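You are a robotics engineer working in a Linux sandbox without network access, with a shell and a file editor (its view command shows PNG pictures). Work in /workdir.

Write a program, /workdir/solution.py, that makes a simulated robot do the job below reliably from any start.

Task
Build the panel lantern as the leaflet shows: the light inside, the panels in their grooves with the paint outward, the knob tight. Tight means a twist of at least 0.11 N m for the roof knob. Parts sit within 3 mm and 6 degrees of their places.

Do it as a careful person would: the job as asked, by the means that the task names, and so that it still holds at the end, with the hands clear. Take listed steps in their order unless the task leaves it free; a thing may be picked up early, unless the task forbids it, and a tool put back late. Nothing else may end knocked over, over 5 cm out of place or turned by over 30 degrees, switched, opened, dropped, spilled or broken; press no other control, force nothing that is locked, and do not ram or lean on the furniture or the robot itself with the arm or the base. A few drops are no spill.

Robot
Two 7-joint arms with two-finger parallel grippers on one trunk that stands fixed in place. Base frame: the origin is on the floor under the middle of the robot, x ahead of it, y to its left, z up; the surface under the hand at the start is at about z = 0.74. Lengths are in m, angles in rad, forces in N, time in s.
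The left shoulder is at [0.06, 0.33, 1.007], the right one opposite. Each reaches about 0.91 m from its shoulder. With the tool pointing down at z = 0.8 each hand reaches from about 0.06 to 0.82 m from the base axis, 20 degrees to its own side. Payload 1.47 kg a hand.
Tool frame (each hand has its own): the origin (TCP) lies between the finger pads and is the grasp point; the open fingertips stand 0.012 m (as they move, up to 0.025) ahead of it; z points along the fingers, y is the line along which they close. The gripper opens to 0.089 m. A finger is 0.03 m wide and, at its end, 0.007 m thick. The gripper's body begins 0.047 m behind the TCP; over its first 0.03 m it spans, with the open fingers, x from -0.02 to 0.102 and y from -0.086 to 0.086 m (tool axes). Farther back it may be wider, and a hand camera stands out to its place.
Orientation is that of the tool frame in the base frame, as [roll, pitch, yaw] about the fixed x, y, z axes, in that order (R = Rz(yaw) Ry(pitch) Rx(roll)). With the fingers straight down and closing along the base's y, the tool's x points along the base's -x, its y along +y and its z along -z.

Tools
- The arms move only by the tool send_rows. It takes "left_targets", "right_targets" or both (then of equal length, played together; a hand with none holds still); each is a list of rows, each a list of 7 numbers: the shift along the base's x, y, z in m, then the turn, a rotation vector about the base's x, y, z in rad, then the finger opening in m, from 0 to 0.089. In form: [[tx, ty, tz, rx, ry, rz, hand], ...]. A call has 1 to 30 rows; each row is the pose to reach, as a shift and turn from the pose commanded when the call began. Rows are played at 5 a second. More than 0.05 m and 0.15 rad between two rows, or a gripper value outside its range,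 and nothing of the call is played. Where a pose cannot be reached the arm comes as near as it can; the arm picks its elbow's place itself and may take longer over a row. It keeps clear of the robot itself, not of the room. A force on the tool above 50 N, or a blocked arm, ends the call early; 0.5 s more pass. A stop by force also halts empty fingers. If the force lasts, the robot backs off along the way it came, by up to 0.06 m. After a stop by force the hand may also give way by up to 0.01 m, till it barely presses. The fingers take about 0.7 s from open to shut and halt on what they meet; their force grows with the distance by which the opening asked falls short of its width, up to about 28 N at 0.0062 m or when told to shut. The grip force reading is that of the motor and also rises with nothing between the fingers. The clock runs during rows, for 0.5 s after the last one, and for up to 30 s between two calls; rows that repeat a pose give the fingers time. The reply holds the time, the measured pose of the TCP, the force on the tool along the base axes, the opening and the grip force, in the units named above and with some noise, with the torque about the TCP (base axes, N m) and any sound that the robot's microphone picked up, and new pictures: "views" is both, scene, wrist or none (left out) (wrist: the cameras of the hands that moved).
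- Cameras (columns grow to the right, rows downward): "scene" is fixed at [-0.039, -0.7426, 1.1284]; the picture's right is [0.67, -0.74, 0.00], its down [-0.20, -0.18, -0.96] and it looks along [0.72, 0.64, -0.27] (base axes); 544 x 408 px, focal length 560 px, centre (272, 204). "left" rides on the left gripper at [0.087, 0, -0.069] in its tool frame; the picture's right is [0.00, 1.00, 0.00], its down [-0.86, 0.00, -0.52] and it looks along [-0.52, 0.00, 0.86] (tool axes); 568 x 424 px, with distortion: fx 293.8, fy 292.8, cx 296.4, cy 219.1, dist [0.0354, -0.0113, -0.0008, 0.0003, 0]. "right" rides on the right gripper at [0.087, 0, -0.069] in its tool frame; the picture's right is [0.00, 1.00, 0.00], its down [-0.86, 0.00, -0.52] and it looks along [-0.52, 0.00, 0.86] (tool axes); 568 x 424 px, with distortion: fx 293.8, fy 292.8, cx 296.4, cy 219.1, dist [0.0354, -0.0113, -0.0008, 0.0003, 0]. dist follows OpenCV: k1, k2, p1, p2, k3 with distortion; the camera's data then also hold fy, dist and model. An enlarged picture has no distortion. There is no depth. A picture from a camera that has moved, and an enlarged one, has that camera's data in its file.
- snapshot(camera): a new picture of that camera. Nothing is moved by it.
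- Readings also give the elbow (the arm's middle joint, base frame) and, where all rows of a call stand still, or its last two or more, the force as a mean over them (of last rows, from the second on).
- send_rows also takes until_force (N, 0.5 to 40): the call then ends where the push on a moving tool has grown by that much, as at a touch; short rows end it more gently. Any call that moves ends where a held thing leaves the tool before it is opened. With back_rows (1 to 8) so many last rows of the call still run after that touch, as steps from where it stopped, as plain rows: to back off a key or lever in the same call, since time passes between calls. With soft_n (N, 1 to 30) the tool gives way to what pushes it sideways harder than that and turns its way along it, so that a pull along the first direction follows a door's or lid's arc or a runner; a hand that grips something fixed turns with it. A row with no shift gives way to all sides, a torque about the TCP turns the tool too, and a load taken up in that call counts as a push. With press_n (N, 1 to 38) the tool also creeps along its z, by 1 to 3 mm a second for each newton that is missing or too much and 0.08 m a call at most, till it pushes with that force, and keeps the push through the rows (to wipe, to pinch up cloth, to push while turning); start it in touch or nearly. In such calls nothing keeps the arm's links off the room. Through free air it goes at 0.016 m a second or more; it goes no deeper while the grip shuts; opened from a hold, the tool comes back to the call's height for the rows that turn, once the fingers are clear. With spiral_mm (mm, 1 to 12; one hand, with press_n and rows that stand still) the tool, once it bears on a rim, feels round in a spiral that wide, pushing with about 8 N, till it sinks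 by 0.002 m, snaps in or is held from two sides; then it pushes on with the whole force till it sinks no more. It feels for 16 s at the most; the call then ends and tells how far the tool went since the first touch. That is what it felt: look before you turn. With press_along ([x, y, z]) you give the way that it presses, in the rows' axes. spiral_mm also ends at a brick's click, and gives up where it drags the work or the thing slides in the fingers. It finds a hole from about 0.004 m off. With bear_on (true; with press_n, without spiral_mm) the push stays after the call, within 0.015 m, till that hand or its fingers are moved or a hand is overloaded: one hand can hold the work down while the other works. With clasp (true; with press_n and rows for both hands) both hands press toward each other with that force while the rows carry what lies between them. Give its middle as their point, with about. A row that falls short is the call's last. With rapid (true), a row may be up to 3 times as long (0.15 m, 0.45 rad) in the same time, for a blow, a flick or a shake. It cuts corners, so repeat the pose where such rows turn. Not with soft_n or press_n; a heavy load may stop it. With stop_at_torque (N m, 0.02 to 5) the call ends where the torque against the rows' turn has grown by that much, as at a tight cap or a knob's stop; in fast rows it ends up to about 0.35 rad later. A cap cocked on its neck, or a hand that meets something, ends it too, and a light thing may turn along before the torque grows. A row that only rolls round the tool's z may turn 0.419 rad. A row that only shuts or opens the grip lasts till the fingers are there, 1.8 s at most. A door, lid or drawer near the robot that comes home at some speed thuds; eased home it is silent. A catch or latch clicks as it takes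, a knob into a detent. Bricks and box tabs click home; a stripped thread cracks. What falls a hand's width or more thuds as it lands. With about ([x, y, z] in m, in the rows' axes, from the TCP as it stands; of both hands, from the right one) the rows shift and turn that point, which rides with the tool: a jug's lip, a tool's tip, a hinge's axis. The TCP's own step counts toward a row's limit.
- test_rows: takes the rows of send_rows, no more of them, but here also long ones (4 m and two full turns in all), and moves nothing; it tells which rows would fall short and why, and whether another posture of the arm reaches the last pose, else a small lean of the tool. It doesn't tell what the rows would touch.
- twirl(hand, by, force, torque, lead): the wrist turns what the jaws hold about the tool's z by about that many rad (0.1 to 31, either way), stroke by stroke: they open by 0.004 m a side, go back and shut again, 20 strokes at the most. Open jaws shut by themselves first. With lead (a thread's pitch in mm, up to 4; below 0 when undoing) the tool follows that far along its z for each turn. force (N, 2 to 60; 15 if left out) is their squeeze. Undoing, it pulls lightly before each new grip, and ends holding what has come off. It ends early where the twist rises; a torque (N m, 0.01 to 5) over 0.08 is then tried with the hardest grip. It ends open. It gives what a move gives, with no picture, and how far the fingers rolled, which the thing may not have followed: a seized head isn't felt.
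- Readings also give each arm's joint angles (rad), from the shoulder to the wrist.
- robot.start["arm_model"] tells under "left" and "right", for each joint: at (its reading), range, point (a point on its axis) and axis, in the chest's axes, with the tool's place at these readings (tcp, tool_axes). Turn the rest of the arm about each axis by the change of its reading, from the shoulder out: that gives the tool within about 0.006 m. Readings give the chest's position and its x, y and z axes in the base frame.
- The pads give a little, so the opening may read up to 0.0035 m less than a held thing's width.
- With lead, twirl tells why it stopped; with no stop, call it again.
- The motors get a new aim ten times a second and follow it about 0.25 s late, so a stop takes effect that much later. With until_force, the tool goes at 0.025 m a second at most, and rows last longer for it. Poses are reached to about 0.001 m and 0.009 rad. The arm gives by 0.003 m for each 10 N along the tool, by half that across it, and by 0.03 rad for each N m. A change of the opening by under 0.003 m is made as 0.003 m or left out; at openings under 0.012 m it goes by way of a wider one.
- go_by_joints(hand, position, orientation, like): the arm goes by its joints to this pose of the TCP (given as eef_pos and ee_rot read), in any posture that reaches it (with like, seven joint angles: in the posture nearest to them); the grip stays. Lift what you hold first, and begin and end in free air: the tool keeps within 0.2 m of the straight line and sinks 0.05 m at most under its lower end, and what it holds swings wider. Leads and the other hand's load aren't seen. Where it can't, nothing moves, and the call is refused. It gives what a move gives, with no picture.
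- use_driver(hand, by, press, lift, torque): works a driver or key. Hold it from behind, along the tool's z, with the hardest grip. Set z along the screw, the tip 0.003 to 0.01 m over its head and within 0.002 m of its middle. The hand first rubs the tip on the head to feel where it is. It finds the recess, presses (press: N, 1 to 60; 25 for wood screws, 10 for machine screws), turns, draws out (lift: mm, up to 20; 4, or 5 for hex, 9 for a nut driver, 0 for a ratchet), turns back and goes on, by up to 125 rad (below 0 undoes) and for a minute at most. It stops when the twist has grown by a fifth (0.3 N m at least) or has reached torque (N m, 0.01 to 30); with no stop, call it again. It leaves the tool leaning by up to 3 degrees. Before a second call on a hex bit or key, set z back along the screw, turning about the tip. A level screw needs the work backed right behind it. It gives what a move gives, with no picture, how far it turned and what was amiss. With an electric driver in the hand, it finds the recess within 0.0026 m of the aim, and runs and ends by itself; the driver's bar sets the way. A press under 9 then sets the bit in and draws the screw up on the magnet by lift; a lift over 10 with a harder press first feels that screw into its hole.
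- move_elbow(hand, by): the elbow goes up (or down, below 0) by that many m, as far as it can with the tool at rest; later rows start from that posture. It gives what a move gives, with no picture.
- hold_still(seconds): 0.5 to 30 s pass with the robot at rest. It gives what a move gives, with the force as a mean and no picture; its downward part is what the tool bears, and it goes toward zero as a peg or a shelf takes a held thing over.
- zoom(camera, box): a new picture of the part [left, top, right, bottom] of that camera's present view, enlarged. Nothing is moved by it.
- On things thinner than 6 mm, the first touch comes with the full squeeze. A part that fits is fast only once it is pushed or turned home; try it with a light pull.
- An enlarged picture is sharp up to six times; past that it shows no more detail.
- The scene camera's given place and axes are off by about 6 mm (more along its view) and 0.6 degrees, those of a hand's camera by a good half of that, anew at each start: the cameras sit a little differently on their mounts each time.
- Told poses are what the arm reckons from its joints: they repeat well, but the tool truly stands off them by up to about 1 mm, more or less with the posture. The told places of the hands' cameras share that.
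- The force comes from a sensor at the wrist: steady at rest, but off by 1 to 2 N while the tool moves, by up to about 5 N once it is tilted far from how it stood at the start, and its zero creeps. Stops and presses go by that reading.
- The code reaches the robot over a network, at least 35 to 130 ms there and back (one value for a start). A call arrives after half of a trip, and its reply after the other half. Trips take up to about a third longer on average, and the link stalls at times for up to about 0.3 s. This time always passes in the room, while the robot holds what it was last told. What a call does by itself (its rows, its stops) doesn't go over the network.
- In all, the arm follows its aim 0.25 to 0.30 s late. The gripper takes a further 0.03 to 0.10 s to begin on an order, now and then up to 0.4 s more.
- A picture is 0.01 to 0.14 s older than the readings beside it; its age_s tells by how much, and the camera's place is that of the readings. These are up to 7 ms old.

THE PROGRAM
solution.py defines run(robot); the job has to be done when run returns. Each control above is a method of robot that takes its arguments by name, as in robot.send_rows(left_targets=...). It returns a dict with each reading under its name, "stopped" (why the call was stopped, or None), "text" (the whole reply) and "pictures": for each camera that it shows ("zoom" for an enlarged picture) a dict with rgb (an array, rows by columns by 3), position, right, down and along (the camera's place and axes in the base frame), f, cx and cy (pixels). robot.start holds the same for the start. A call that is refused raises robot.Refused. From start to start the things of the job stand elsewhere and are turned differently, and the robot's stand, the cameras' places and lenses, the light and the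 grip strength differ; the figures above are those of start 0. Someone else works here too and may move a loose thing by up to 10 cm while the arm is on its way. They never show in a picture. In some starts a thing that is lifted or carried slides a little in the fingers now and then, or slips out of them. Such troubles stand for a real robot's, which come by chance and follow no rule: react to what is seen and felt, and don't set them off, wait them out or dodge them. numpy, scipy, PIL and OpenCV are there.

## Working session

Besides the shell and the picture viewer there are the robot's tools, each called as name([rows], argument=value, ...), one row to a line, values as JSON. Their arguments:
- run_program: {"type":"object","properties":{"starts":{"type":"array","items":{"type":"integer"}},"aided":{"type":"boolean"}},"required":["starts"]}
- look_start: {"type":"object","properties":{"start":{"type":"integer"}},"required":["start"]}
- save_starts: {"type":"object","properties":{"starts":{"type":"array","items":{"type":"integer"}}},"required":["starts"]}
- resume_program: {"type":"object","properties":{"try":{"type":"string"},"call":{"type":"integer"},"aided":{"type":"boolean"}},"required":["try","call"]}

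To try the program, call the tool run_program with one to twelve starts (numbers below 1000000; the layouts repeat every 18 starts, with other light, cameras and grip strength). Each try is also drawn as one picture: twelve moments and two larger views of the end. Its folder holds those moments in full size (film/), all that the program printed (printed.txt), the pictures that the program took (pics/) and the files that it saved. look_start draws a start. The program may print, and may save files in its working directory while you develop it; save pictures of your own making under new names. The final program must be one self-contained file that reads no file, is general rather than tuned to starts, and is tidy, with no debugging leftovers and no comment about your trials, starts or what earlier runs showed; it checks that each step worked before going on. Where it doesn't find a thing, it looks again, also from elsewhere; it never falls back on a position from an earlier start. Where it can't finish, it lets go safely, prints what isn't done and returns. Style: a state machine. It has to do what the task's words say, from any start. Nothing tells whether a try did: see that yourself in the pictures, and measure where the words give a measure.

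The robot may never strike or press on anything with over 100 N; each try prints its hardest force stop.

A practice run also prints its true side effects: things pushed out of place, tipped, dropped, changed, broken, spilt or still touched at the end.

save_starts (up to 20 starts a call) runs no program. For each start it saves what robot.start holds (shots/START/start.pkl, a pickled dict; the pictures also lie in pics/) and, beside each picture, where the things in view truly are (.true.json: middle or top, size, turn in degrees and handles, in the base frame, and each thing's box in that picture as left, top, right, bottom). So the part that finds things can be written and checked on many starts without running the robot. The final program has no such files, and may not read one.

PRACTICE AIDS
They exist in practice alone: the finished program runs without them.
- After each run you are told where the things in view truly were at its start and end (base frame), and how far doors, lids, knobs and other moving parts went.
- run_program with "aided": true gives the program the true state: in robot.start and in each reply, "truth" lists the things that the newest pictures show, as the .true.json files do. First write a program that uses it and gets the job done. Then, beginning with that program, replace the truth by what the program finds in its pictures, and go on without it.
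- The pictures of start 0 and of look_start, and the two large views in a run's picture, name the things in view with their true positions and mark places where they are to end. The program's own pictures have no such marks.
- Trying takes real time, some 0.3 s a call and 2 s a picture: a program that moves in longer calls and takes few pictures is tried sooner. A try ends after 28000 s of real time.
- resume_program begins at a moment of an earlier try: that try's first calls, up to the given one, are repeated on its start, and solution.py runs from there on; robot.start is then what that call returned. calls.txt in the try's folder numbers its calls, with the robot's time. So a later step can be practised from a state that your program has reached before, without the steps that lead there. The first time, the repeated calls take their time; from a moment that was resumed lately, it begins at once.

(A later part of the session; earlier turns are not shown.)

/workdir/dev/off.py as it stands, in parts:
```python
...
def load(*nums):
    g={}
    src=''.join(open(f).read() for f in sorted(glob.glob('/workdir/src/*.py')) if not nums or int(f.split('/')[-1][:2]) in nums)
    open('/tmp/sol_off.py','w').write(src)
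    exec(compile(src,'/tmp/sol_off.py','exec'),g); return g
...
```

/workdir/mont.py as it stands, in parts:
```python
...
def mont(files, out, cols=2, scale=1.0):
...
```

run_program(starts=[200,204], aided=true)

```text
start 200: the program ran to its end; ended at 798 s after 401 calls; force stops 0; side effects: none; picture: runs/038_start200/film.png
truly, at the start (base frame, m): lantern base middle [0.643, -0.03, 0.751], turned -66.0 degrees; battery tea light middle [0.625, 0.255, 0.758], turned 122.0 degrees; grooved post middle [0.663, -0.207, 0.806], turned -91.0 degrees; grooved post middle [0.662, -0.267, 0.806], turned 89.0 degrees; grooved post middle [0.723, -0.208, 0.806], turned -1.0 degrees; grooved post middle [0.722, -0.268, 0.806], turned 179.0 degrees; poured panel middle [0.564, 0.13, 0.792], turned -94.0 degrees; poured panel middle [0.611, 0.127, 0.792], turned -94.0 degrees; poured panel middle [0.654, 0.124, 0.792], turned -94.0 degrees; poured panel middle [0.701, 0.121, 0.792], turned -94.0 degrees; lantern roof middle [0.552, -0.272, 0.76], turned 88.0 degrees; roof knob middle [0.632, -0.414, 0.754], turned 172.0 degrees; slotted block middle [0.632, 0.125, 0.751], turned -94.0 degrees; lantern leaflet middle [0.869, 0.018, 0.873], turned -93.0 degrees
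truly, at the end (base frame, m): lantern base middle [0.59, -0.035, 0.751], turned -69.0 degrees; battery tea light middle [0.59, -0.035, 0.774], turned 80.0 degrees; grooved post middle [0.535, -0.01, 0.806], turned -69.0 degrees; grooved post middle [0.616, 0.02, 0.806], turned -159.0 degrees; grooved post middle [0.646, -0.061, 0.806], turned 111.0 degrees; grooved post middle [0.565, -0.091, 0.806], turned 21.0 degrees; poured panel middle [0.576, 0.005, 0.806], turned -160.0 degrees; poured panel middle [0.55, -0.05, 0.806], turned -70.0 degrees; poured panel middle [0.605, -0.076, 0.806], turned 21.0 degrees; poured panel middle [0.631, -0.021, 0.806], turned 110.0 degrees; lantern roof middle [0.59, -0.035, 0.872], turned 110.0 degrees; roof knob middle [0.59, -0.035, 0.895], turned -169.0 degrees
ALIGN: the right hand lost what it held
The lantern is built.

start 204: the program ran to its end; ended at 1043 s after 491 calls; force stops 0; side effects: none; picture: runs/038_start204/film.png
truly, at the start (base frame, m): lantern base middle [0.605, -0.035, 0.751], turned -99.0 degrees; battery tea light middle [0.466, 0.024, 0.758], turned -72.0 degrees; grooved post middle [0.699, -0.201, 0.806], turned -109.0 degrees; grooved post middle [0.679, -0.258, 0.806], turned 71.0 degrees; grooved post middle [0.755, -0.22, 0.806], turned -19.0 degrees; grooved post middle [0.736, -0.277, 0.806], turned 161.0 degrees; poured panel middle [0.527, 0.148, 0.792], turned -72.0 degrees; poured panel middle [0.572, 0.163, 0.792], turned -72.0 degrees; poured panel middle [0.613, 0.176, 0.792], turned -72.0 degrees; poured panel middle [0.657, 0.191, 0.792], turned -72.0 degrees; lantern roof middle [0.546, -0.288, 0.76], turned 62.0 degrees; roof knob middle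 [0.721, -0.083, 0.754], turned -58.0 degrees; slotted block middle [0.592, 0.169, 0.751], turned -72.0 degrees
truly, at the end (base frame, m): lantern base middle [0.545, -0.092, 0.751], turned -105.0 degrees; battery tea light middle [0.545, -0.091, 0.774], turned -87.0 degrees; grooved post middle [0.515, -0.039, 0.806], turned -105.0 degrees; grooved post middle [0.598, -0.061, 0.806], turned 165.0 degrees; grooved post middle [0.576, -0.145, 0.806], turned 76.0 degrees; grooved post middle [0.493, -0.123, 0.806], turned -15.0 degrees; poured panel middle [0.556, -0.05, 0.806], turned 166.0 degrees; poured panel middle [0.504, -0.081, 0.806], turned -105.0 degrees; poured panel middle [0.534, -0.134, 0.806], turned -14.0 degrees; poured panel middle [0.587, -0.103, 0.806], turned 75.0 degrees; lantern roof middle [0.545, -0.092, 0.872], turned 76.0 degrees; roof knob middle [0.545, -0.092, 0.895], turned 150.0 degrees
DRAG: the fingers did not find the recess
ALIGN: the right hand lost what it held
ALIGN: the right hand did not arrive: stopped in row 5 (right hand): the held thing left the tool; the commanded pose is now the measured one
The lantern is built.
```

```bash
cd /workdir; grep -v "send_rows\|zoom\|snapshot" runs/037_start200/calls.txt | tr '\n' ';'; echo; grep zoom runs/037_start200/calls.txt | awk '$2>380 && $2<760 {printf "%s:%s ", $1,$2}'; echo; ls runs/037_start200/pics | grep png | sed -n 40,125p | tr '\n' ' '; cat mont.py
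```

```text
1 4.3 s go_by_joints;4 8.5 s go_by_joints;323 452.4 s move_elbow;328 458.9 s go_by_joints;720 1108.9 s twirl;721 1168.2 s twirl;722 1200.6 s twirl;723 1212.3 s twirl;
277:385.0 279:390.5 282:393.0 289:403.8 292:410.2 293:410.3 297:419.9 302:428.0 304:430.2 321:449.8 331:462.6 333:464.4 350:484.1 367:503.7 377:514.9 390:530.9 392:532.6 402:543.6 405:546.1 410:552.7 415:560.3 420:568.9 425:577.3 430:585.9 435:594.2 437:596.7 440:599.3 442:600.6 448:606.8 453:612.6 458:620.4 463:628.7 468:637.1 472:643.1 474:649.2 486:662.6 492:673.9 493:674.0 500:683.4 502:684.7 504:686.1 506:687.4 508:688.9 510:702.6 512:704.2 514:705.7 516:706.9 518:708.4 520:725.1 522:726.4 524:727.9 526:729.1 528:730.6 530:747.2 
152_zoom.png 154_zoom.png 162_zoom.png 164_zoom.png 168_zoom.png 183_zoom.png 185_zoom.png 187_zoom.png 190_zoom.png 192_zoom.png 204_zoom.png 212_zoom.png 214_zoom.png 215_zoom.png 218_zoom.png 224_zoom.png 226_zoom.png 235_zoom.png 246_zoom.png 249_zoom.png 261_zoom.png 263_zoom.png 271_zoom.png 280_zoom.png 290_zoom.png 302_zoom.png 304_zoom.png 305_zoom.png 308_zoom.png 314_zoom.png 316_zoom.png 319_zoom.png 327_zoom.png 330_zoom.png 331_zoom.png 336_zoom.png 341_zoom.png 343_zoom.png 361_zoom.png 371_zoom.png 373_zoom.png 391_zoom.png 409_zoom.png 419_zoom.png 433_zoom.png 435_zoom.png 445_zoom.png 449_zoom.png 454_zoom.png 459_zoom.png 464_zoom.png 470_zoom.png 475_zoom.png 480_zoom.png 482_zoom.png 485_zoom.png 487_zoom.png 494_zoom.png 499_zoom.png 504_zoom.png 509_zoom.png 514_zoom.png 519_zoom.png 521_zoom.png 533_zoom.png 540_zoom.png 541_zoom.png 543_left.png 545_right.png 548_zoom.png 550_zoom.png 552_zoom.png 554_zoom.png 556_zoom.png 558_zoom.png 560_zoom.png 562_zoom.png 564_zoom.png 566_zoom.png 569_zoom.png 571_zoom.png 573_zoom.png 575_zoom.png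 577_zoom.png 579_zoom.png 585_zoom.png import sys, cv2, numpy as np
def mont(files, out, cols=2, scale=1.0):
    ims=[cv2.imread(f) if isinstance(f,str) else f for f in files]
    ims=[cv2.resize(i,None,fx=scale,fy=scale,interpolation=cv2.INTER_CUBIC if scale>1 else cv2.INTER_AREA) if scale!=1 else i for i in ims]
    h=max(i.shape[0] for i in ims); w=max(i.shape[1] for i in ims)
    rows=(len(ims)+cols-1)//cols
    M=np.zeros((rows*h,cols*w,3),np.uint8)
    for k,i in enumerate(ims):
        M[k//cols*h:k//cols*h+i.shape[0],k%cols*w:k%cols*w+i.shape[1]]=i
    cv2.imwrite(out,M)
if __name__=='__main__':
    mont(sys.argv[4:],sys.argv[1],int(sys.argv[2]),float(sys.argv[3]))
```

```bash
cd /workdir; R=runs/037_start200/pics; ls $R | grep png | wc -l; grep -c "zoom\|snapshot" runs/037_start200/calls.txt; python3 mont.py /tmp/m.png 4 0.62 $(for n in 319 330 336 341 343 361 391 409 419 433 435 445 449 454 482 487; do echo $R/${n}_zoom.png; done)
```

```text
166
163
```

View /tmp/m.png

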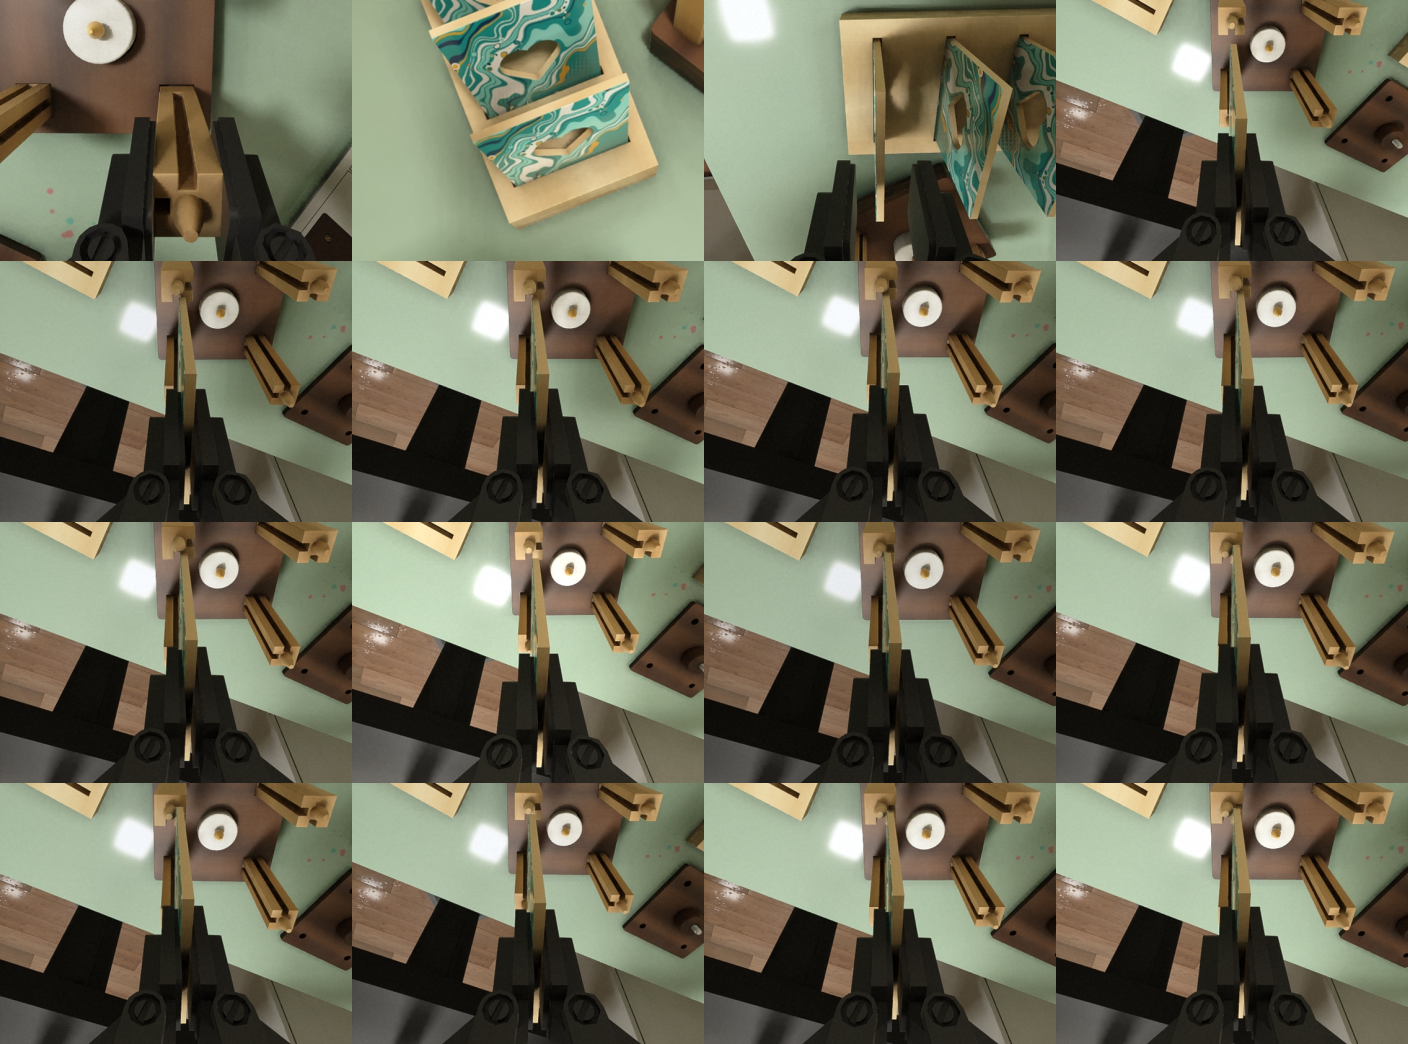

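```bash
cd /workdir; R=runs/037_start200/pics; python3 - <<'EOF'
import cv2,json,numpy as np
from mont import mont
R='runs/037_start200/pics'
ims=[]
for n in (343,391,419,445,482,487):
    im=cv2.imread(f'{R}/{n}_zoom.png'); j=json.load(open(f'{R}/{n}_zoom.json')); print(n,np.round(j['position'],4),np.round(j['right'],3),np.round(j['along'],3))
    ims.append(im[0:424,220:400])
mont(ims,'/tmp/m.png',6,1.6)
EOF
```

```text
343 [0.6471 0.0389 1.0116] [ 0.447 -0.894 -0.005] [-0.451 -0.221 -0.865]
391 [0.6502 0.0407 1.0102] [ 0.455 -0.891 -0.007] [-0.457 -0.227 -0.86 ]
419 [0.6496 0.04   1.0088] [ 0.447 -0.894 -0.001] [-0.453 -0.226 -0.862]
445 [0.6523 0.043  1.0118] [ 0.454 -0.891 -0.007] [-0.452 -0.223 -0.864]
482 [0.6526 0.0373 1.0137] [ 0.442 -0.897 -0.013] [-0.458 -0.213 -0.863]
487 [0.6516 0.0408 1.0124] [ 0.45  -0.893 -0.012] [-0.454 -0.217 -0.864]
```

View /tmp/m.png

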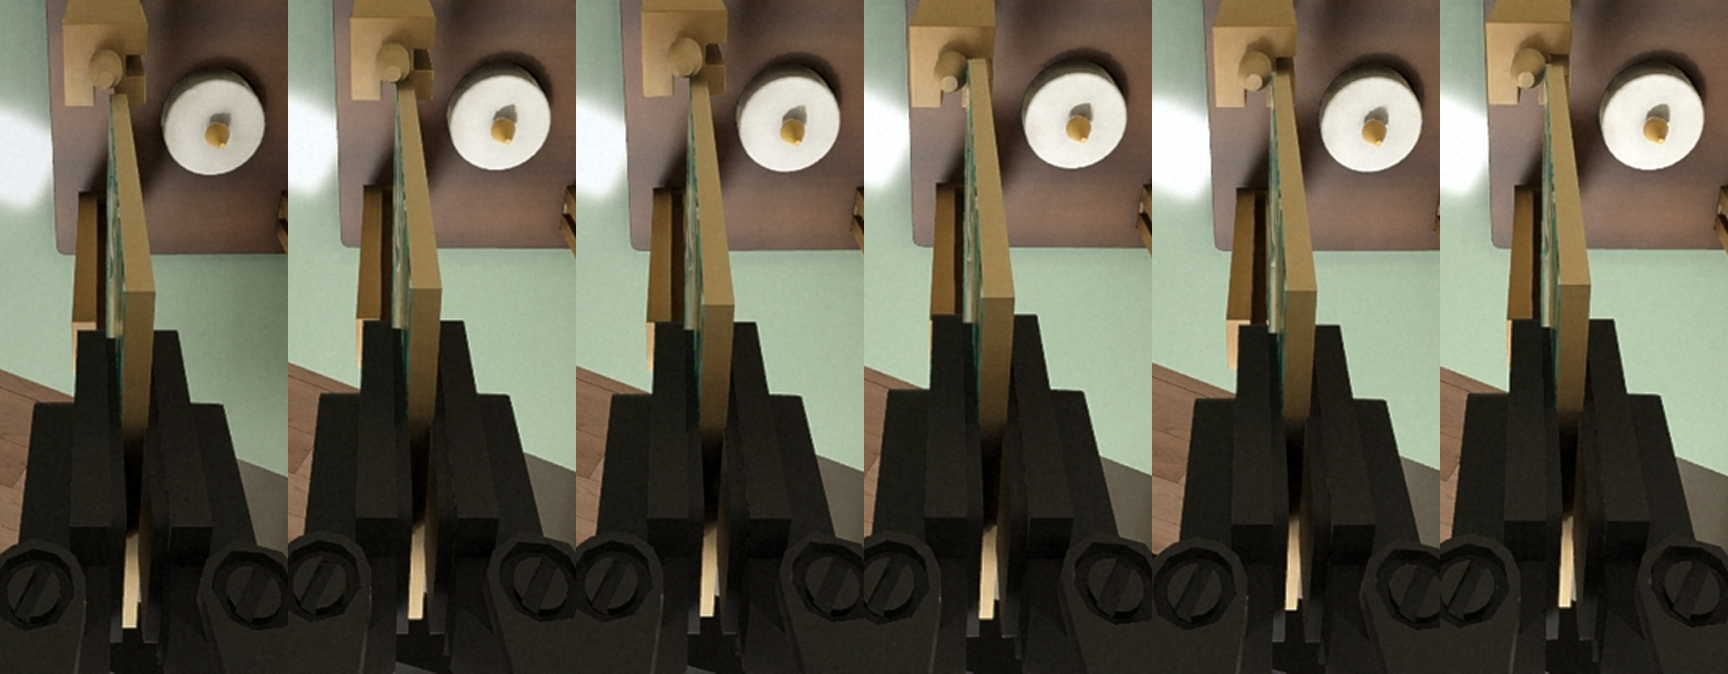

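```bash
cd /workdir; cat runs/0{27,28,32,37,38}_*/printed.txt | sed 's/stopped in row.*left the tool.*/LEFT/; s/left hand/X hand/; s/right hand/X hand/' | sort | uniq -c | sort -rn | head -40; cat src/30_vision.py
```

```text
     72 ALIGN: forced drop
     33 The lantern is built.
     20 NUDGE: there is no way to take the post
     18 ALIGN: the panel block is not where it was
     14 NUDGE: there is no way to take the panel
     13 ALIGN: the X hand did not arrive: LEFT
      9 PICK: the panel is not where it was
      9 NUDGE: there is no way to take the knob
      9 HUNT: the X hand did not arrive: out of reach
      9 CHOOSE: the panel is not where it was
      7 ALIGN: the X hand lost what it held
      7 ALIGN: the X hand did not arrive: out of reach
      6 SURVEY: not found: knob, base
      5 PICK: the X hand did not arrive: LEFT
      5 CHOOSE: the post is not where it was
      5 ALIGN: the panel is not seen in the fingers
      4 PICK: the light is not where it was
      4 Not done: panel 4, the roof, the knob.
      3 PICK: the roof is not where it was
      3 Not done: the knob.
      3 Not done: panel 3, panel 4, the roof, the knob.
      2 PICK: the knob is not where it was
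      2 Not done: panel 2, panel 3, panel 4, the roof, the knob.
      2 INSERT: send_rows was refused: row 1 steps farther than a row can; nothing moved
      2 GAUGE: the X hand did not arrive: out of reach
      2 DRAG: the fingers did not find the recess
      2 CHOOSE: the panel block is not where it was
      2 CHOOSE: the grooves of a post are not seen
      2 ALIGN: send_rows was refused: row 1 steps farther than a row can; nothing moved
      1 SURVEY: the X hand did not arrive: out of reach
      1 SCREW: the knob is not tight in its place
      1 PICK: the post is not where it was
      1 PICK: the X hand met something on its way down
      1 Not done: the roof, the knob.
      1 Not done: the light, post 1, post 2, post 3, post 4, panel 1, panel 2, panel 3, panel 4, the roof, the knob.
      1 Not done: post 4, panel 1, panel 2, panel 3, panel 4, the roof, the knob.
      1 Not done: post 3, post 4, panel 1, panel 2, panel 3, panel 4, the roof, the knob.
      1 Not done: post 2, post 3, post 4, panel 1, panel 2, panel 3, panel 4, the roof, the knob.
      1 HAND_OVER: the X hand did not arrive: LEFT
      1 DRAG: the base is not where it was

# ---------------------------------------------------------------- pictures

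def camera_pose(picture):
    m = np.eye(4)
    m[:3] = np.array([picture[k] for k in ('right', 'down', 'along', 'position')]).T
    return squared_up(m)


def ramp(value, zero, one):
    return np.clip((value - zero) / (one - zero), 0, 1)


def log_colours(rgb):
    """Per pixel: redness, blueness and brightness, as logarithms."""
    r, g, b = np.moveaxis(np.log(cv2.GaussianBlur(rgb, (0, 0), 0.8) + 3), 2, 0)
    return np.dstack([r - g, b - g, g])


Crossings = collections.namedtuple('Crossings', 'pixels across pixel_size offsets width slope peaks')


class Shot:
    """A picture of a hand's camera, free of distortion."""

    def __init__(self, picture, arm):
        self.arm, self.tool, self.gap = arm, arm.pose, arm.gap
        self.told = camera_pose(picture)
        self.focal = picture['f']
        self.centre = np.array([picture['cx'], picture['cy']]) - 0.5
        rgb = picture['rgb']
        if 'dist' in picture:
            lens, pinhole = (np.array([[self.focal, 0, self.centre[0]], [0, fy, self.centre[1]], [0, 0, 1]])
                             for fy in (picture['fy'], self.focal))
            rgb = cv2.undistort(rgb, lens, np.array(picture['dist']), None, pinhole)
        self.rgb = rgb.astype(np.float32)
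        self.size = np.array(rgb.shape[1::-1])

    @property
    def eye(self):
        return self.told @ self.arm.mount

    def project(self, points):
        local = carry(inverse(self.eye), points)
        return local[..., :2] / np.maximum(local[..., 2:], 1e-4) * self.focal + self.centre

    def inside(self, pixels, margin=2):
        return ((pixels > margin) & (pixels < self.size - 1 - margin)).all(-1)

    def sees(self, points, things, grow=1.2 * MM):
        """Which points lie in the picture, with neither the fingers nor the things before them."""
        eye, fingers = self.eye[:3, 3], finger_boxes(self.gap)
        seen = self.inside(self.project(points), 8) & ~hidden_by(points, eye, self.tool, fingers, 0 if 0.002 < self.gap < 0.01 else MM)
        for thing in things:
            seen &= ~hidden_by(points, eye, thing.pose, thing.shape.solids, grow)
        return seen

    @staticmethod
    def sample(image, pixels, how=cv2.INTER_LINEAR):
        return cv2.remap(image, pixels.astype(np.float32), None, how, borderMode=cv2.BORDER_REPLICATE)

    def table_colour(self):
        """The commonest colour where the table is."""
        pixels = self.project(grid(np.arange(0.5, 0.76, 0.005), np.arange(-0.45, 0.28, 0.005), TABLE_Z))
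        colours = self.sample(log_colours(self.rgb), pixels)[self.inside(pixels)]
        return np.median(colours[colours[:, 0] <= np.median(colours[:, 0])], axis=0)

    def colours(self):
        """How well each pixel agrees with each named colour, from 0 to 1."""
        red, blue, bright = np.moveaxis(log_colours(self.rgb) - self.arm.table_colour.astype(np.float32), 2, 0)
        warm, rosy = ramp(red, 0.1, 0.18), red + blue
        return {'table': ramp(red, 0.16, 0.1) * ramp(red, -0.16, -0.1) * ramp(bright, -1.7, -1.3),
                'wood': warm * ramp(rosy, 0.24, 0.17) * ramp(rosy, -0.3, -0.15) * ramp(bright, -1.5, -1.1),
                'brown': ramp(red, 0.18, 0.28) * ramp(rosy, 0.15, 0.22) * ramp(bright, -0.1, -0.35),
                'white': ramp(red, 0.05, 0.1) * ramp(red, 0.26, 0.2) * ramp(rosy, 0.1, 0.17) * ramp(bright, -0.9, -0.6),
                'gold': warm * ramp(rosy, -0.15, -0.4),
                'flame': ramp(red, 0.18, 0.26) * ramp(rosy, 0.15, 0.05)}

    def crossings(self, points, directions, reach):
        """Lines across the edges at the points: where they lie and how steeply the colour changes along them."""
        pixels = self.project(points)
        along = self.project(points + directions * 1e-4) - pixels
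        along /= np.maximum(np.linalg.norm(along, axis=1, keepdims=True), 1e-9)
        across = along[:, ::-1] * (1, -1)
        pixel_size = carry(inverse(self.eye), points)[:, 2] / self.focal
        width = np.clip(reach / pixel_size, 2, 60)[:, None]
        offsets = np.arange(-np.ceil(width.max()) - 4, np.ceil(width.max()) + 4.1, 0.5)
        line = pixels[:, None] + offsets[:, None] * across[:, None]
        profile = sum(self.sample(self.rgb, line + k * along[:, None], cv2.INTER_CUBIC) for k in range(-2, 3)) / 5
        slope = 2 * np.linalg.norm(gaussian_filter1d(profile, 2, axis=1, order=1), axis=2)
        peaks = (slope >= np.roll(slope, 1, 1)) & (slope > np.roll(slope, -1, 1)) & (slope > 2) & (np.abs(offsets) <= width)
        return Crossings(pixels, across, pixel_size, offsets, width, slope, peaks)

    def planes(self, pixels, across):
        """Normals, in the camera's frame, of the planes through the eye and lines in the picture."""
        return np.column_stack([across, -(across * (pixels - self.centre) / self.focal).sum(1)])

    def edge_planes(self, points, directions, reach):
        """Finds edges near the points: the planes through them and the eye, which were found, and the pixels' size."""
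        pixels, across, pixel_size, offsets, width, slope, peaks = self.crossings(points, directions, reach)
        merit = peaks * np.sqrt(slope) * np.exp(-0.7 * (offsets / width) ** 2)
        best, rows = np.clip(merit.argmax(1), 1, len(offsets) - 2), np.arange(len(points))
        before, at, after = (slope[rows, best + k] for k in (-1, 0, 1))
        shift = offsets[best] + 0.25 * np.clip((before - after) / np.minimum(before - 2 * at + after, -1e-6), -1, 1)
        normals = self.planes(pixels + shift[:, None] * across, across)
        return normals / np.linalg.norm(normals, axis=1, keepdims=True), merit.max(1) > 0, pixel_size


def grid(xs, ys, z):
    x, y = np.meshgrid(xs, ys, indexing='ij')
    return np.dstack([x, y, np.full_like(x, z)])


def visible_edges(shot, shape, m, things):
    """Points and directions, in the shape's frame, of the edges that the shot shows."""
    eye = carry(inverse(m), shot.eye[:3, 3])
    sight = eye - shape.edges[:, 0]
    sight /= np.linalg.norm(sight, axis=1, keepdims=True)
    facing = (shape.edges[:, 2:] * sight[:, None]).sum(2)
    grazed = (facing.min(1) > 0) & (shape.rounded | (facing.min(1) < 0.07))
    end_on = np.abs((shape.edges[:, 1] * sight).sum(1)) > 0.995
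    edges = list(shape.edges[(facing.max(1) > 0.07) & ~grazed & ~end_on, :2])
    for radius, low, high in shape.drums:
        if np.hypot(*eye[:2]) > 2 * radius:
            for side in (1, -1):
                angle = np.arctan2(eye[1], eye[0]) + side * np.arccos(radius / np.hypot(*eye[:2]))
                edges += [((radius * np.cos(angle), radius * np.sin(angle), z), UP) for z in np.linspace(low, high, 5)]
    points, directions = np.array(edges).reshape(-1, 2, 3).transpose(1, 0, 2)
    seen = shot.sees(carry(m, points), things) & ~hidden_by(points, eye, np.eye(4), shape.solids, -1.2 * MM)
    return points[seen], directions[seen]


Fit = collections.namedtuple('Fit', 'pose share count')
ON_TABLE = freedom(10, 10, 1, 0, 0, 10)


def scan(shots, shape, guess, slack, things, reach, about):
    """Of very many steps within reach, the one that lays most of the shape's edges on edges of the pictures."""
    tables, lever = [], np.zeros(6)
    for shot in shots:
        points, directions = visible_edges(shot, shape, guess, things)
        if len(points):
            lines = shot.crossings(carry(guess, points), directions @ guess[:3, :3].T, 1.5 * reach)
            own = shot.planes(lines.pixels, lines.across) @ (inverse(shot.eye) @ guess @ about)[:3, :3]
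            slopes = np.hstack([own, np.cross(carry(inverse(about), points), own)])
            blur = max(2.0, 0.8 * MM / np.median(lines.pixel_size))
            merit = 2.5 * blur * gaussian_filter1d(lines.peaks * np.sqrt(np.minimum(lines.slope / 10, 1)), blur, axis=1)
            tables.append((2 * slopes / lines.pixel_size[:, None], np.minimum(merit, 1)))
            lever = np.maximum(lever, np.abs(slopes).max(0))
    dice, best = np.random.default_rng(0), np.zeros((1, 6))
    spread = np.minimum(1, 0.6 * reach / np.maximum(lever * slack, 1e-9)) * (slack > 0)
    for narrow in (1, 0.4, 0.15) if tables else ():
        trials = np.vstack([best, dice.choice(best, 1000) + dice.normal(size=(1000, 6)) * spread * narrow])
        hits = [merit[np.arange(len(merit)), np.clip(np.rint(trials * slack @ slopes.T + merit.shape[1] // 2),
                                                     0, merit.shape[1] - 1).astype(int)] for slopes, merit in tables]
        best = trials[np.argsort(0.008 * (trials ** 2).sum(1) - np.hstack(hits).mean(1))[:12]]
    return best[0]


def fit(shots, shape, guess, slack=ON_TABLE, things=(), reach=3 * MM, about=np.eye(4), mount_slack=None):
    """Moves a shape until its edges lie on those of the pictures; with mount_slack the camera's mount too.

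    The slack counts along and round the axes of `about`, a pose in the shape's frame.
    The result tells which share of how many edge samples lie on an edge.
    """
    slack = np.concatenate([slack, np.zeros(6) if mount_slack is None else mount_slack])
    if not shape.period and lean_of(guess) < 0.1:
        slack[5] = 0
        slack[2] *= slack[3] > 0
    arm, mount = shots[0].arm, shots[0].arm.mount
    change, m = np.zeros(12), guess
    if mount_slack is None:
        change[:6] = scan(shots, shape, guess, slack[:6], things, reach, about)
        m, reach = guess @ about @ pose(*(change * slack)[:6].reshape(2, 3)) @ inverse(about), 1.2 * MM
    reaches = [reach] + list(np.geomspace(reach, 0.7 * MM, 2 + int(np.log2(max(reach / MM, 1)) * 1.5))) + [0.7 * MM]
    for reach in reaches:
        found, count = [], 0
        for shot in shots:
            points, directions = visible_edges(shot, shape, m, things)
            count += len(points)
            if len(points):
                planes, ok, pixel = shot.edge_planes(carry(m, points), directions @ m[:3, :3].T, reach)
                found.append((shot, carry(inverse(about), points[ok]), planes[ok], pixel[ok]))
        if sum(len(points) for _, points, _, _ in found) < 6:
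            return Fit(guess, 0.0, count)
        pixel = np.concatenate([f[3] for f in found])
        scale = np.maximum(0.3 * reach, 0.4 * pixel)
        for _ in range(5):
            misses, slopes = [], []
            for shot, points, planes, _ in found:
                to_camera = inverse(shot.eye) @ m @ about
                seen, own = carry(to_camera, points), planes @ to_camera[:3, :3]
                misses.append((planes * seen).sum(1))
                slopes.append(np.hstack([own, np.cross(points, own), -planes, -np.cross(seen, planes)]))
            misses, slopes = np.concatenate(misses), np.concatenate(slopes) * slack
            weights = 1 / (4 * scale ** 2 + 4 * misses ** 2)
            change -= np.linalg.solve(slopes.T * weights @ slopes + np.eye(12), slopes.T * weights @ misses + change)
            step = change * slack
            m = guess @ about @ pose(step[:3], step[3:6]) @ inverse(about)
            if mount_slack is not None:
                arm.mount = mount @ pose(step[6:9], step[9:])
    close = np.abs(misses) < np.maximum((0.35 if shape.period else 0.6) * MM, 0.9 * pixel)
    return Fit(m, float(close.sum() / count), count)


def best_fit(shots, shape, guesses, *limits):
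    """Fits from one guess after the other till one is good; a later one has to be clearly better."""
    best = None
    for guess in guesses:
        result = fit(shots, shape, guess, *limits)
        if best is None or result.share * min(1, result.count / max(best.count, 1)) > best.share + 0.08:
            best = result
        if best.share > (0.87 if shape in (PANEL, PANEL_END_ON) else 0.8):
            break
    return best


def grooves_ahead(shot, m):
    """A post's pose, turned by quarters until its grooves are those that the shot shows from above."""
    steps = []
    for k in range(4):
        walls = grid(np.arange(6, 9.1, 0.5), [-3.5, -1.5, 1.5, 3.5], 104) * MM
        colours = np.log(shot.sample(shot.rgb, shot.project(carry(m @ upright(0, 0, 0, k * QUARTER), walls))) + 5)
        steps.append(np.abs(colours[:, ::2] - colours[:, 1::2]).mean())
    k = max(range(4), key=lambda k: min(steps[k], steps[(k + 1) % 4]))
    if min(steps[k], steps[(k + 1) % 4]) < 1.6 * max(steps[k - 1], steps[k - 2]):
        raise Trouble('the grooves of a post are not seen')
    return m @ upright(0, 0, 0, k * QUARTER)


def paint_ahead(shot, m, things):
    """A panel's pose, turned round if need be so that its paint is where the shot shows it."""
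    eye = carry(inverse(m), shot.eye[:3, 3])
    face = carry(m, [(x * side * MM, 2 * MM * np.sign(eye[1]), z * MM)
                     for x in range(20, 33, 2) for side in (1, -1) for z in range(24, 72, 2)])
    face = face[shot.sees(face, things)]
    bare = shot.sample(shot.colours['wood'], shot.project(face)[None]).mean() if len(face) > 40 else 0.5
    if abs(eye[1]) < 0.04 or 0.4 < bare < 0.7:
        raise Trouble('the paint of a panel is not seen')
    return m if (bare < 0.5) == (eye[1] < 0) else m @ upright(0, 0, 0, np.pi)


def search(shots, shape, low, high, yaws=None, most=4, more_probes=(), z=TABLE_Z, step=3 * MM):
    """Upright poses between two corners where the colours suit the shape, the best first, with their scores."""
    if yaws is None:
        yaws = np.arange(0, shape.period, 4 * DEG) if shape.period else [0.0]
    probes = shape.probes + list(more_probes)
    pad = int(max(np.hypot(*point[:2]) for _, point in probes) / step) + 2
    xs, ys = (a + step * np.arange(-pad, round((b - a) / step) + 1 + pad) for a, b in zip(low, high))
    maps = {}
    for colour, level in {(colour, point[2]) for colour, point in probes}:
        total = weight = 0
        for shot in shots:
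            pixels = shot.project(grid(xs, ys, z + level))
            seen = shot.inside(pixels)
            total, weight = total + shot.sample(shot.colours[colour], pixels) * seen, weight + seen
        maps[colour, level] = ((total + 0.003) / (weight + 0.01)).astype(np.float32)
    scores = np.zeros((len(yaws), len(xs) - 2 * pad, len(ys) - 2 * pad), np.float32)
    for score, yaw in zip(scores, yaws):
        sums, counts, turn = [0, 0], [0, 0], upright(0, 0, 0, yaw)
        for colour, point in probes:
            i, j = pad + np.round(carry(turn, point)[:2] / step).astype(int)
            around = colour == 'table'
            sums[around] = sums[around] + maps[colour, point[2]][i:i + score.shape[0], j:j + score.shape[1]]
            counts[around] += 1
        score[:] = sums[0] / counts[0] * (0.4 + 0.6 * sums[1] / counts[1] if counts[1] else 1)
    scores = gaussian_filter1d(gaussian_filter1d(scores, 0.7, axis=1), 0.7, axis=2)
    out, apart = [], int(0.5 * shape.radius / step) + 1
    for _ in range(most):
        k, i, j = np.unravel_index(scores.argmax(), scores.shape)
        out.append((upright(xs[i + pad], ys[j + pad], z, yaws[k]), float(scores[k, i, j])))
        scores[:, max(i - apart, 0):i + apart + 1, max(j - apart, 0):j + apart + 1] = 0
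    return out
```

```bash
cd /workdir; sed -n 1,178p src/20_shapes.py; sed -n 193,250p src/20_shapes.py; cat runs/037_start200/pics/343_zoom.json; ls runs/037_start200/pics | grep png | head -22 | tr '\n' ' '
```

```text
# ---------------------------------------------------------------- shapes (in mm, the origin under the middle)
# An edge sample is [point, direction, normal of one face, normal of the other face].

def straight_edge(a, b, one, other, step=5.0, trim=1.0):
    a, b = np.array(a, float), np.array(b, float)
    along = (b - a) / length(b - a)
    room = length(b - a) - 2 * trim
    count = max(1, round(room / step))
    return [(a + along * (trim + room * (k + 0.5) / count), along, one, other) for k in range(count)]


def rim(corners, z, facing=1, **spacing):
    """The edges round a level face; its corners go counter-clockwise (clockwise for a hole)."""
    out = []
    for (ax, ay), (bx, by) in zip(corners, corners[1:] + corners[:1]):
        outward = np.array([by - ay, ax - bx, 0]) / np.hypot(bx - ax, by - ay)
        out += straight_edge((ax, ay, z), (bx, by, z), facing * UP, outward, **spacing)
    return out


def rectangle(half_x, half_y, x=0, y=0):
    return [(x + a * half_x, y + b * half_y) for a, b in CORNERS]


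def ring(radius, z, facing=1, count=32, x=0, y=0):
    """A round edge; the radius of a hole is below 0."""
    out = []
    for angle in np.arange(count) * 2 * np.pi / count:
        outward = np.array([np.cos(angle), np.sin(angle), 0])
        out.append(((x, y, z) + radius * outward, np.cross(UP, outward), facing * UP, outward))
    return out


def risers(half_x, half_y, low, high, **spacing):
    return [sample for a, b in CORNERS for sample in straight_edge(
        (a * half_x, b * half_y, low), (a * half_x, b * half_y, high), (a, 0, 0), (0, b, 0), **spacing)]


def heart(y):
    """The edges of a panel's cut-out on the face at y."""
    half = [(0, 30.5), (14, 43.5)] + [(7 + 10 * np.cos(a), 50.5 + 10 * np.sin(a)) for a in np.arange(-25, 136, 20) * DEG]
    return [sample for s in (1, -1) for (ax, az), (bx, bz) in zip(half, half[1:]) for sample in straight_edge(
        (s * ax, y, az), (s * bx, y, bz), (0, np.sign(y), 0), np.array([s * (az - bz), 0, bx - ax]) / np.hypot(bx - ax, bz - az))]


def slab(half_x, half_y, height):
    corners = rectangle(half_x, half_y)
    return rim(corners, height, step=7, trim=4) + rim(corners, 0, -1, step=10, trim=4)


def dots(colour, outline, z):
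    """Colour probes on an outline's corners and between them."""
    corners = np.array(outline, float)
    between = [a + (b - a) * t for a, b in zip(corners, np.roll(corners, -1, 0))
               for t in np.linspace(0, 1, max(1, round(length(b - a) / 20)), endpoint=False)]
    return [(colour, x, y, z) for x, y in between]


def circle(radius, count=10):
    return [(radius * np.cos(a), radius * np.sin(a)) for a in np.arange(count) * 2 * np.pi / count]


class Shape:
    def __init__(self, name, spans, edges=(), probes=(), period=0.0, drums=(), rounded=False):
        self.name = name
        self.period = period            # the turn that leaves it alike; 0 for a round thing
        self.rounded = rounded          # its edges show only where they are its outline
        self.solids = boxes(*spans)
        self.skin = skin(self.solids)
        self.height = self.solids[:, 1, 2].max()
        self.middle = self.height / 2 * UP
        self.radius = np.hypot(*self.skin[:, :2].T).max()
        self.edges = np.array(edges, float).reshape(-1, 4, 3) * np.array([MM, 1, 1, 1])[:, None]
        self.drums = np.array(drums, float).reshape(-1, 3) * MM     # radius, from z, to z
        self.probes = [(colour, np.array(point) * MM) for colour, *point in probes]

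    def joined(self, others):
        """This shape and others, given with their poses in its frame and square to it, as one."""
        whole = copy.copy(self) if others else self
        for shape, m in others:
            whole.solids = np.concatenate([whole.solids, np.sort(carry(m, shape.solids), axis=1)])
            if shape.period:
                edges = shape.edges @ m[:3, :3].T
                edges[:, 0] += m[:3, 3]
                whole.edges = np.concatenate([whole.edges, edges])
        return whole


SOCKETS = [(43 * a, 43 * b) for a, b in CORNERS]
SLOTS = (-67.5, -22.5, 22.5, 67.5)
GROOVED = [(9.9, 9.9), (2.6, 9.9), (2.6, 5), (-2.6, 5), (-2.6, 9.9), (-9.9, 9.9), (-9.9, -9.9), (9.9, -9.9),
           (9.9, -2.6), (5, -2.6), (5, 2.6), (9.9, 2.6)]
GROOVE_LIPS = [sample for s in (1, -1) for sample in
               straight_edge((10, 2.5 * s, 14), (10, 2.5 * s, 104), (1, 0, 0), (1, 0, 0), step=12)
               + straight_edge((2.5 * s, 10, 14), (2.5 * s, 10, 104), (0, 1, 0), (0, 1, 0), step=12)]

BASE = Shape(
    'base', [(-64, 64, -64, 64, 0, 22)],
    slab(64, 64, 22) + ring(-19.8, 22, count=20)
    + [sample for x, y in SOCKETS for sample in rim(rectangle(10.5, 10.5, x, y)[::-1], 22, step=4)],
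    dots('brown', rectangle(59, 59), 22) + dots('brown', circle(28), 22) + dots('table', rectangle(72, 72), 11),
    QUARTER)
ROOF = Shape(
    'roof', [(-64, 64, -64, 64, 0, 8)] + round_boxes(18, 8, 28) + [(-4, 4, -4, 4, 28, 40)],
    slab(64, 64, 8) + [sample for x, y in SOCKETS for sample in ring(-4.8, 8, count=12, x=x, y=y)]
    + ring(17.6, 27.4, count=16) + ring(3.3, 40, count=10),
    dots('brown', rectangle(59, 59), 8) + dots('brown', circle(28), 8) + dots('table', rectangle(71, 71), 4),
    QUARTER, [(18, 12, 25), (4, 30, 38)])
POST_BLOCK = Shape(
    'post block', [(-52, 52, -52, 52, 0, 24)], slab(52, 52, 24),
    dots('wood', rectangle(47, 47), 24) + dots('wood', circle(20), 24) + dots('table', rectangle(60, 60), 12), QUARTER)
PANEL_BLOCK = Shape(
    'panel block', [(-50, 50, -90, 90, 0, 22)],
    slab(50, 90, 22) + [sample for y in SLOTS for sample in rim(rectangle(39, 2.6, 0, y)[::-1], 22, step=10)],
    dots('wood', rectangle(45, 85), 22) + dots('table', rectangle(58, 98), 11), np.pi)
POST = Shape(           # the grooves face +x and +y
    'post', [(-10, 10, -10, 10, 0, 104), (-4, 4, -4, 4, 104, 116)],
    rim(GROOVED, 104, step=1.6, trim=0.7) + rim(rectangle(10, 10), 0, -1, step=1.5)
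    + risers(10, 10, 0, 104, step=6) + GROOVE_LIPS,
    [('wood', x, y, z) for x, y in rectangle(7, 7) for z in (30, 65, 104)], 2 * np.pi, [(4, 106, 112)])
PANEL = Shape(          # the paint faces -y; the lower corners are cut off
    'panel', [(-37.5, 37.5, -2, 2, 0, 88)],
    rim(rectangle(37.5, 2), 88, step=2.5, trim=0.7) + rim(rectangle(35, 2), 0, -1, step=2.5, trim=0.7)
    + risers(37.5, 2, 4, 88, step=4) + heart(2) + heart(-2),
    dots('wood', [(-35, 0), (35, 0)], 88), 2 * np.pi)
PANEL_END_ON = Shape(   # held by its faces it shows little more than its corners, so they count for more
    'panel', [(-37.5, 37.5, -2, 2, 0, 88)],
    risers(37.5, 2, 4, 88, step=8) + [sample for x, z in rectangle(37.5, 42, 0, 46) for sample in straight_edge(
        (x, -2, z), (x, 2, z), (np.sign(x), 0, 0), (0, 0, np.sign(z - 44)), step=0.35)], period=2 * np.pi)
LIGHT = Shape(
    'light', round_boxes(19, 0, 20) + [(-4.5, 4.5, -4.5, 4.5, 20, 37)],
    ring(18.5, 19.7, count=48) + ring(18.45, 0.55, -1, count=48),
    dots('white', circle(14), 20) + [('flame', 0, 0, 26)] * 4 + dots('table', circle(28), 9),
    drums=[(19, 2, 18), (4.4, 26, 28.5)], rounded=True)
KNOB = Shape(
    'knob', round_boxes(9, 0, 15) + round_boxes(13.8, 15, 27),
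    ring(13.7, 25.5) + ring(13.7, 15, -1) + ring(9, 0, -1, count=16) + ring(-4.3, 0, -1, count=12),
    dots('gold', circle(9), 26) + dots('table', circle(22), 18),
    drums=[(13.7, 16, 25), (9, 1, 13)])
LEAFLET = Shape(        # it leans back toward +x
    'leaflet', [(0.45 * z, 200, -212, 212, z, z + 27) for z in range(0, 270, 27)],
    probes=[probe for y in range(-204, 205, 24) for probe in (('white', 3, y, 6), ('table', -9, y, 0))]
    + [probe for s in (1, -1) for z in (5, 12, 19, 26) for probe in
       (('white', 0.47 * z, 205 * s, z), ('table', 0.47 * z, 218 * s, z))], period=2 * np.pi)

POST_HOLES = [upright(30 * MM * a, 30 * MM * b, 8 * MM) for a, b in CORNERS]
PANEL_SLOTS = [upright(0, y * MM, 8 * MM) for y in SLOTS]
LIGHT_SEAT = upright(0, 0, 16 * MM)
POST_SEATS = [upright(x * MM, y * MM, 8 * MM, np.pi + k * QUARTER) for k, (x, y) in enumerate(SOCKETS)]
PANEL_SEATS = [upright(0, 0, 0, k * QUARTER) @ upright(0, 43 * MM, 22 * MM, np.pi) for k in range(4)]
ROOF_SEAT = upright(0, 0, 112 * MM)
KNOB_SEAT = upright(0, 0, 28 * MM)

# How far a part travels inside what takes it.
ENTRY = {LIGHT: 6 * MM, POST: 14 * MM, PANEL: 90 * MM, ROOF: 12 * MM, KNOB: 12 * MM}

# `pads` is a pose in the part's frame between the pads, its y the way they close; `slack` counts along its axes.
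Grasp = collections.namedtuple('Grasp', 'tool pads width opening overlap slack cost')


def tool_at(pads, width, tilt, depth, aside=0.0):
    """The tool's pose in the part's frame with the fingertips `depth` beyond the middle of the pads."""
    return pads @ tool_pose((0, 0, 0), 0, tilt) @ pose((aside, 0, depth - tip_ahead(width)))


def grasps(width, opening, top, depth, headings, tilts, slack):
    """Ways to take an upright part, the fingertips twice `depth` below its `top`; the first tilt is the best."""
    return [Grasp(tool_at(pads, width * MM, tilt * DEG, depth * MM), pads, width * MM, opening * MM, 2 * depth * MM,
                  slack, 0.25 * rank)
            for pads in holds(top - depth, headings) for rank, tilt in enumerate(tilts)]


def holds(height, headings, x=0):
    return [upright(x * MM, 0, height * MM, heading * DEG) for heading in headings]


ROUND, SQUARE = range(0, 360, 30), range(0, 360, 90)
                       for heading in SQUARE for roll in (QUARTER, -QUARTER)], 8, 24, 12)],
              KNOB: [(holds(20.5, ROUND), 27.5, 46, 5.5)]}
# The lean from which a part still comes to stand when it is let go on the table.
RIGHTS_ITSELF = {LIGHT: 42 * DEG, POST: DEG, PANEL: -1, ROOF: 56 * DEG, KNOB: 6 * DEG}


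class Thing:
    """A thing that lies on the table or rides with a carrier: a block, the base or a hand."""

    def __init__(self, shape, place, carrier=None):
        self.shape, self.carrier, self.local = shape, carrier, place
        self.seat = None            # on its carrier, once it is built in
        self.origin = None          # its pose when it was last picked up

    @property
    def pose(self):
        return self.carrier.pose @ self.local if self.carrier else self.local

    @pose.setter
    def pose(self, m):
        self.local = squared_up(inverse(self.carrier.pose) @ m if self.carrier else m)

    @property
    def stands(self):
        """Whether it stands upright on the table."""
        return self.carrier is None and lean_of(self.local) < 3 * DEG and abs(self.local[2, 3] - TABLE_Z) < 3 * MM

    @property
    def expected(self):
        """The pose that fits start from, so that their small errors do not add up."""
        if self.seat is not None:
            return self.carrier.pose @ self.seat
        return upright(*self.place[:2], TABLE_Z, yaw_of(self.pose)) if self.stands else self.pose

    @property
    def place(self):
        return self.pose[:3, 3]

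    @property
    def middle(self):
        return carry(self.pose, self.shape.middle)

    @property
    def points(self):
        return carry(self.pose, self.shape.skin)

    def rides_on(self, thing):
        return self.carrier is thing or isinstance(self.carrier, Thing) and self.carrier.rides_on(thing)

    def ride_with(self, carrier):
        m = self.pose
        self.carrier, self.seat = carrier, None
        self.pose = m

    def build_in(self, host, seat):
        self.carrier, self.local, self.seat = host, seat, seat
{"position": [0.6471, 0.0389, 1.0116], "right": [0.4471, -0.8945, -0.0052], "down": [-0.7722, -0.389, 0.5025], "along": [-0.4514, -0.2206, -0.8646], "f": 395.5, "cx": 276.8, "cy": 153.1, "age_s": 0.046}000_left.png 000_right.png 000_scene.png 004_left.png 007_right.png 011_zoom.png 013_zoom.png 016_zoom.png 018_zoom.png 021_zoom.png 025_zoom.png 027_zoom.png 029_zoom.png 032_zoom.png 034_zoom.png 040_zoom.png 047_right.png 051_zoom.png 055_zoom.png 061_zoom.png 064_zoom.png 071_zoom.png 
```

save_starts(starts=[200])

```text
shots/200: start.pkl, pics/000_scene.true.json, pics/000_right.true.json, pics/000_left.true.json
```

```bash
cd /workdir; cat dev/t9.py | head -40; sed -n 1,190p src/10_geometry.py | grep -n "^def \|^[A-Z_]* = " 
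```

```text
from off2 import *
g=load(); globals().update({k:v for k,v in g.items() if k[0]!='_'})
import truth
def planner(d):
    b,arms=world(g,d)
    class R: pass
    r=R(); r.start=truth.start(5); link=Link(r); A=[Arm(link,'left'),Arm(link,'right')]
    for a,v in zip(A,d['arms']): a.shoulder=v['shoulder']
    return b,Planner(b,A)
if __name__=='__main__':
  for d in (states('026_start5')[-2],[s for s in states('027_start1') if s['state']=='NUDGE'][0]):
    b,P=planner(d)
    part=[p for p in b.panels if p.seat is None][0]; print(part.middle,np.degrees(lean_of(part.pose)),part.pose[2,:3],b.panel_block.place,b.base.place)
    t=time.time(); print([w[:2].round(2).tolist() for w in P.ways_out(part)[:5]]); a,m,way=P.nudge(part); print(a.side,m[:3,3],np.degrees(tool_angles(m)),way,time.time()-t)
22:MM = 0.001
23:DEG = np.pi / 180
24:QUARTER = np.pi / 2
25:TABLE_Z = 0.74
26:UP = np.array([0.0, 0.0, 1.0])
27:CORNERS = ((1, 1), (-1, 1), (-1, -1), (1, -1))
36:def pose(place=(0, 0, 0), turn=(0, 0, 0)):
44:def upright(x, y, z, yaw=0.0):
48:def inverse(m):
55:def squared_up(m):
60:def carry(m, points):
65:def shifted(m, by):
71:def turn_between(a, b):
75:def yaw_of(m):
79:def lean_of(m):
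83:def wrap(angle, period=2 * np.pi):
87:def freedom(x, y, z, roll, pitch, yaw):
92:def length(v):
96:FINGERS_DOWN = np.diag([1.0, -1.0, -1.0])
99:def tool_pose(place, heading, tilt=0.0, roll=0.0):
106:def way_back(m):
112:def tool_angles(m):
119:def boxes(*spans):
124:def round_boxes(radius, z0, z1):
130:def skin(solids, step=8 * MM):
140:def distance_to(points, frame, solids):
147:def hidden_by(points, eye, frame, solids, grow):
158:def tip_ahead(gap):
163:def finger_boxes(gap):
175:HAND_BOXES = boxes((-30, 30, -52, 52, -160, -47), (-56, -30, -20, 20, -118, -72),
177:HAND_SKIN = skin(HAND_BOXES, 12 * MM)
180:def hand_boxes(gap):
185:def hand_skin(gap):
```

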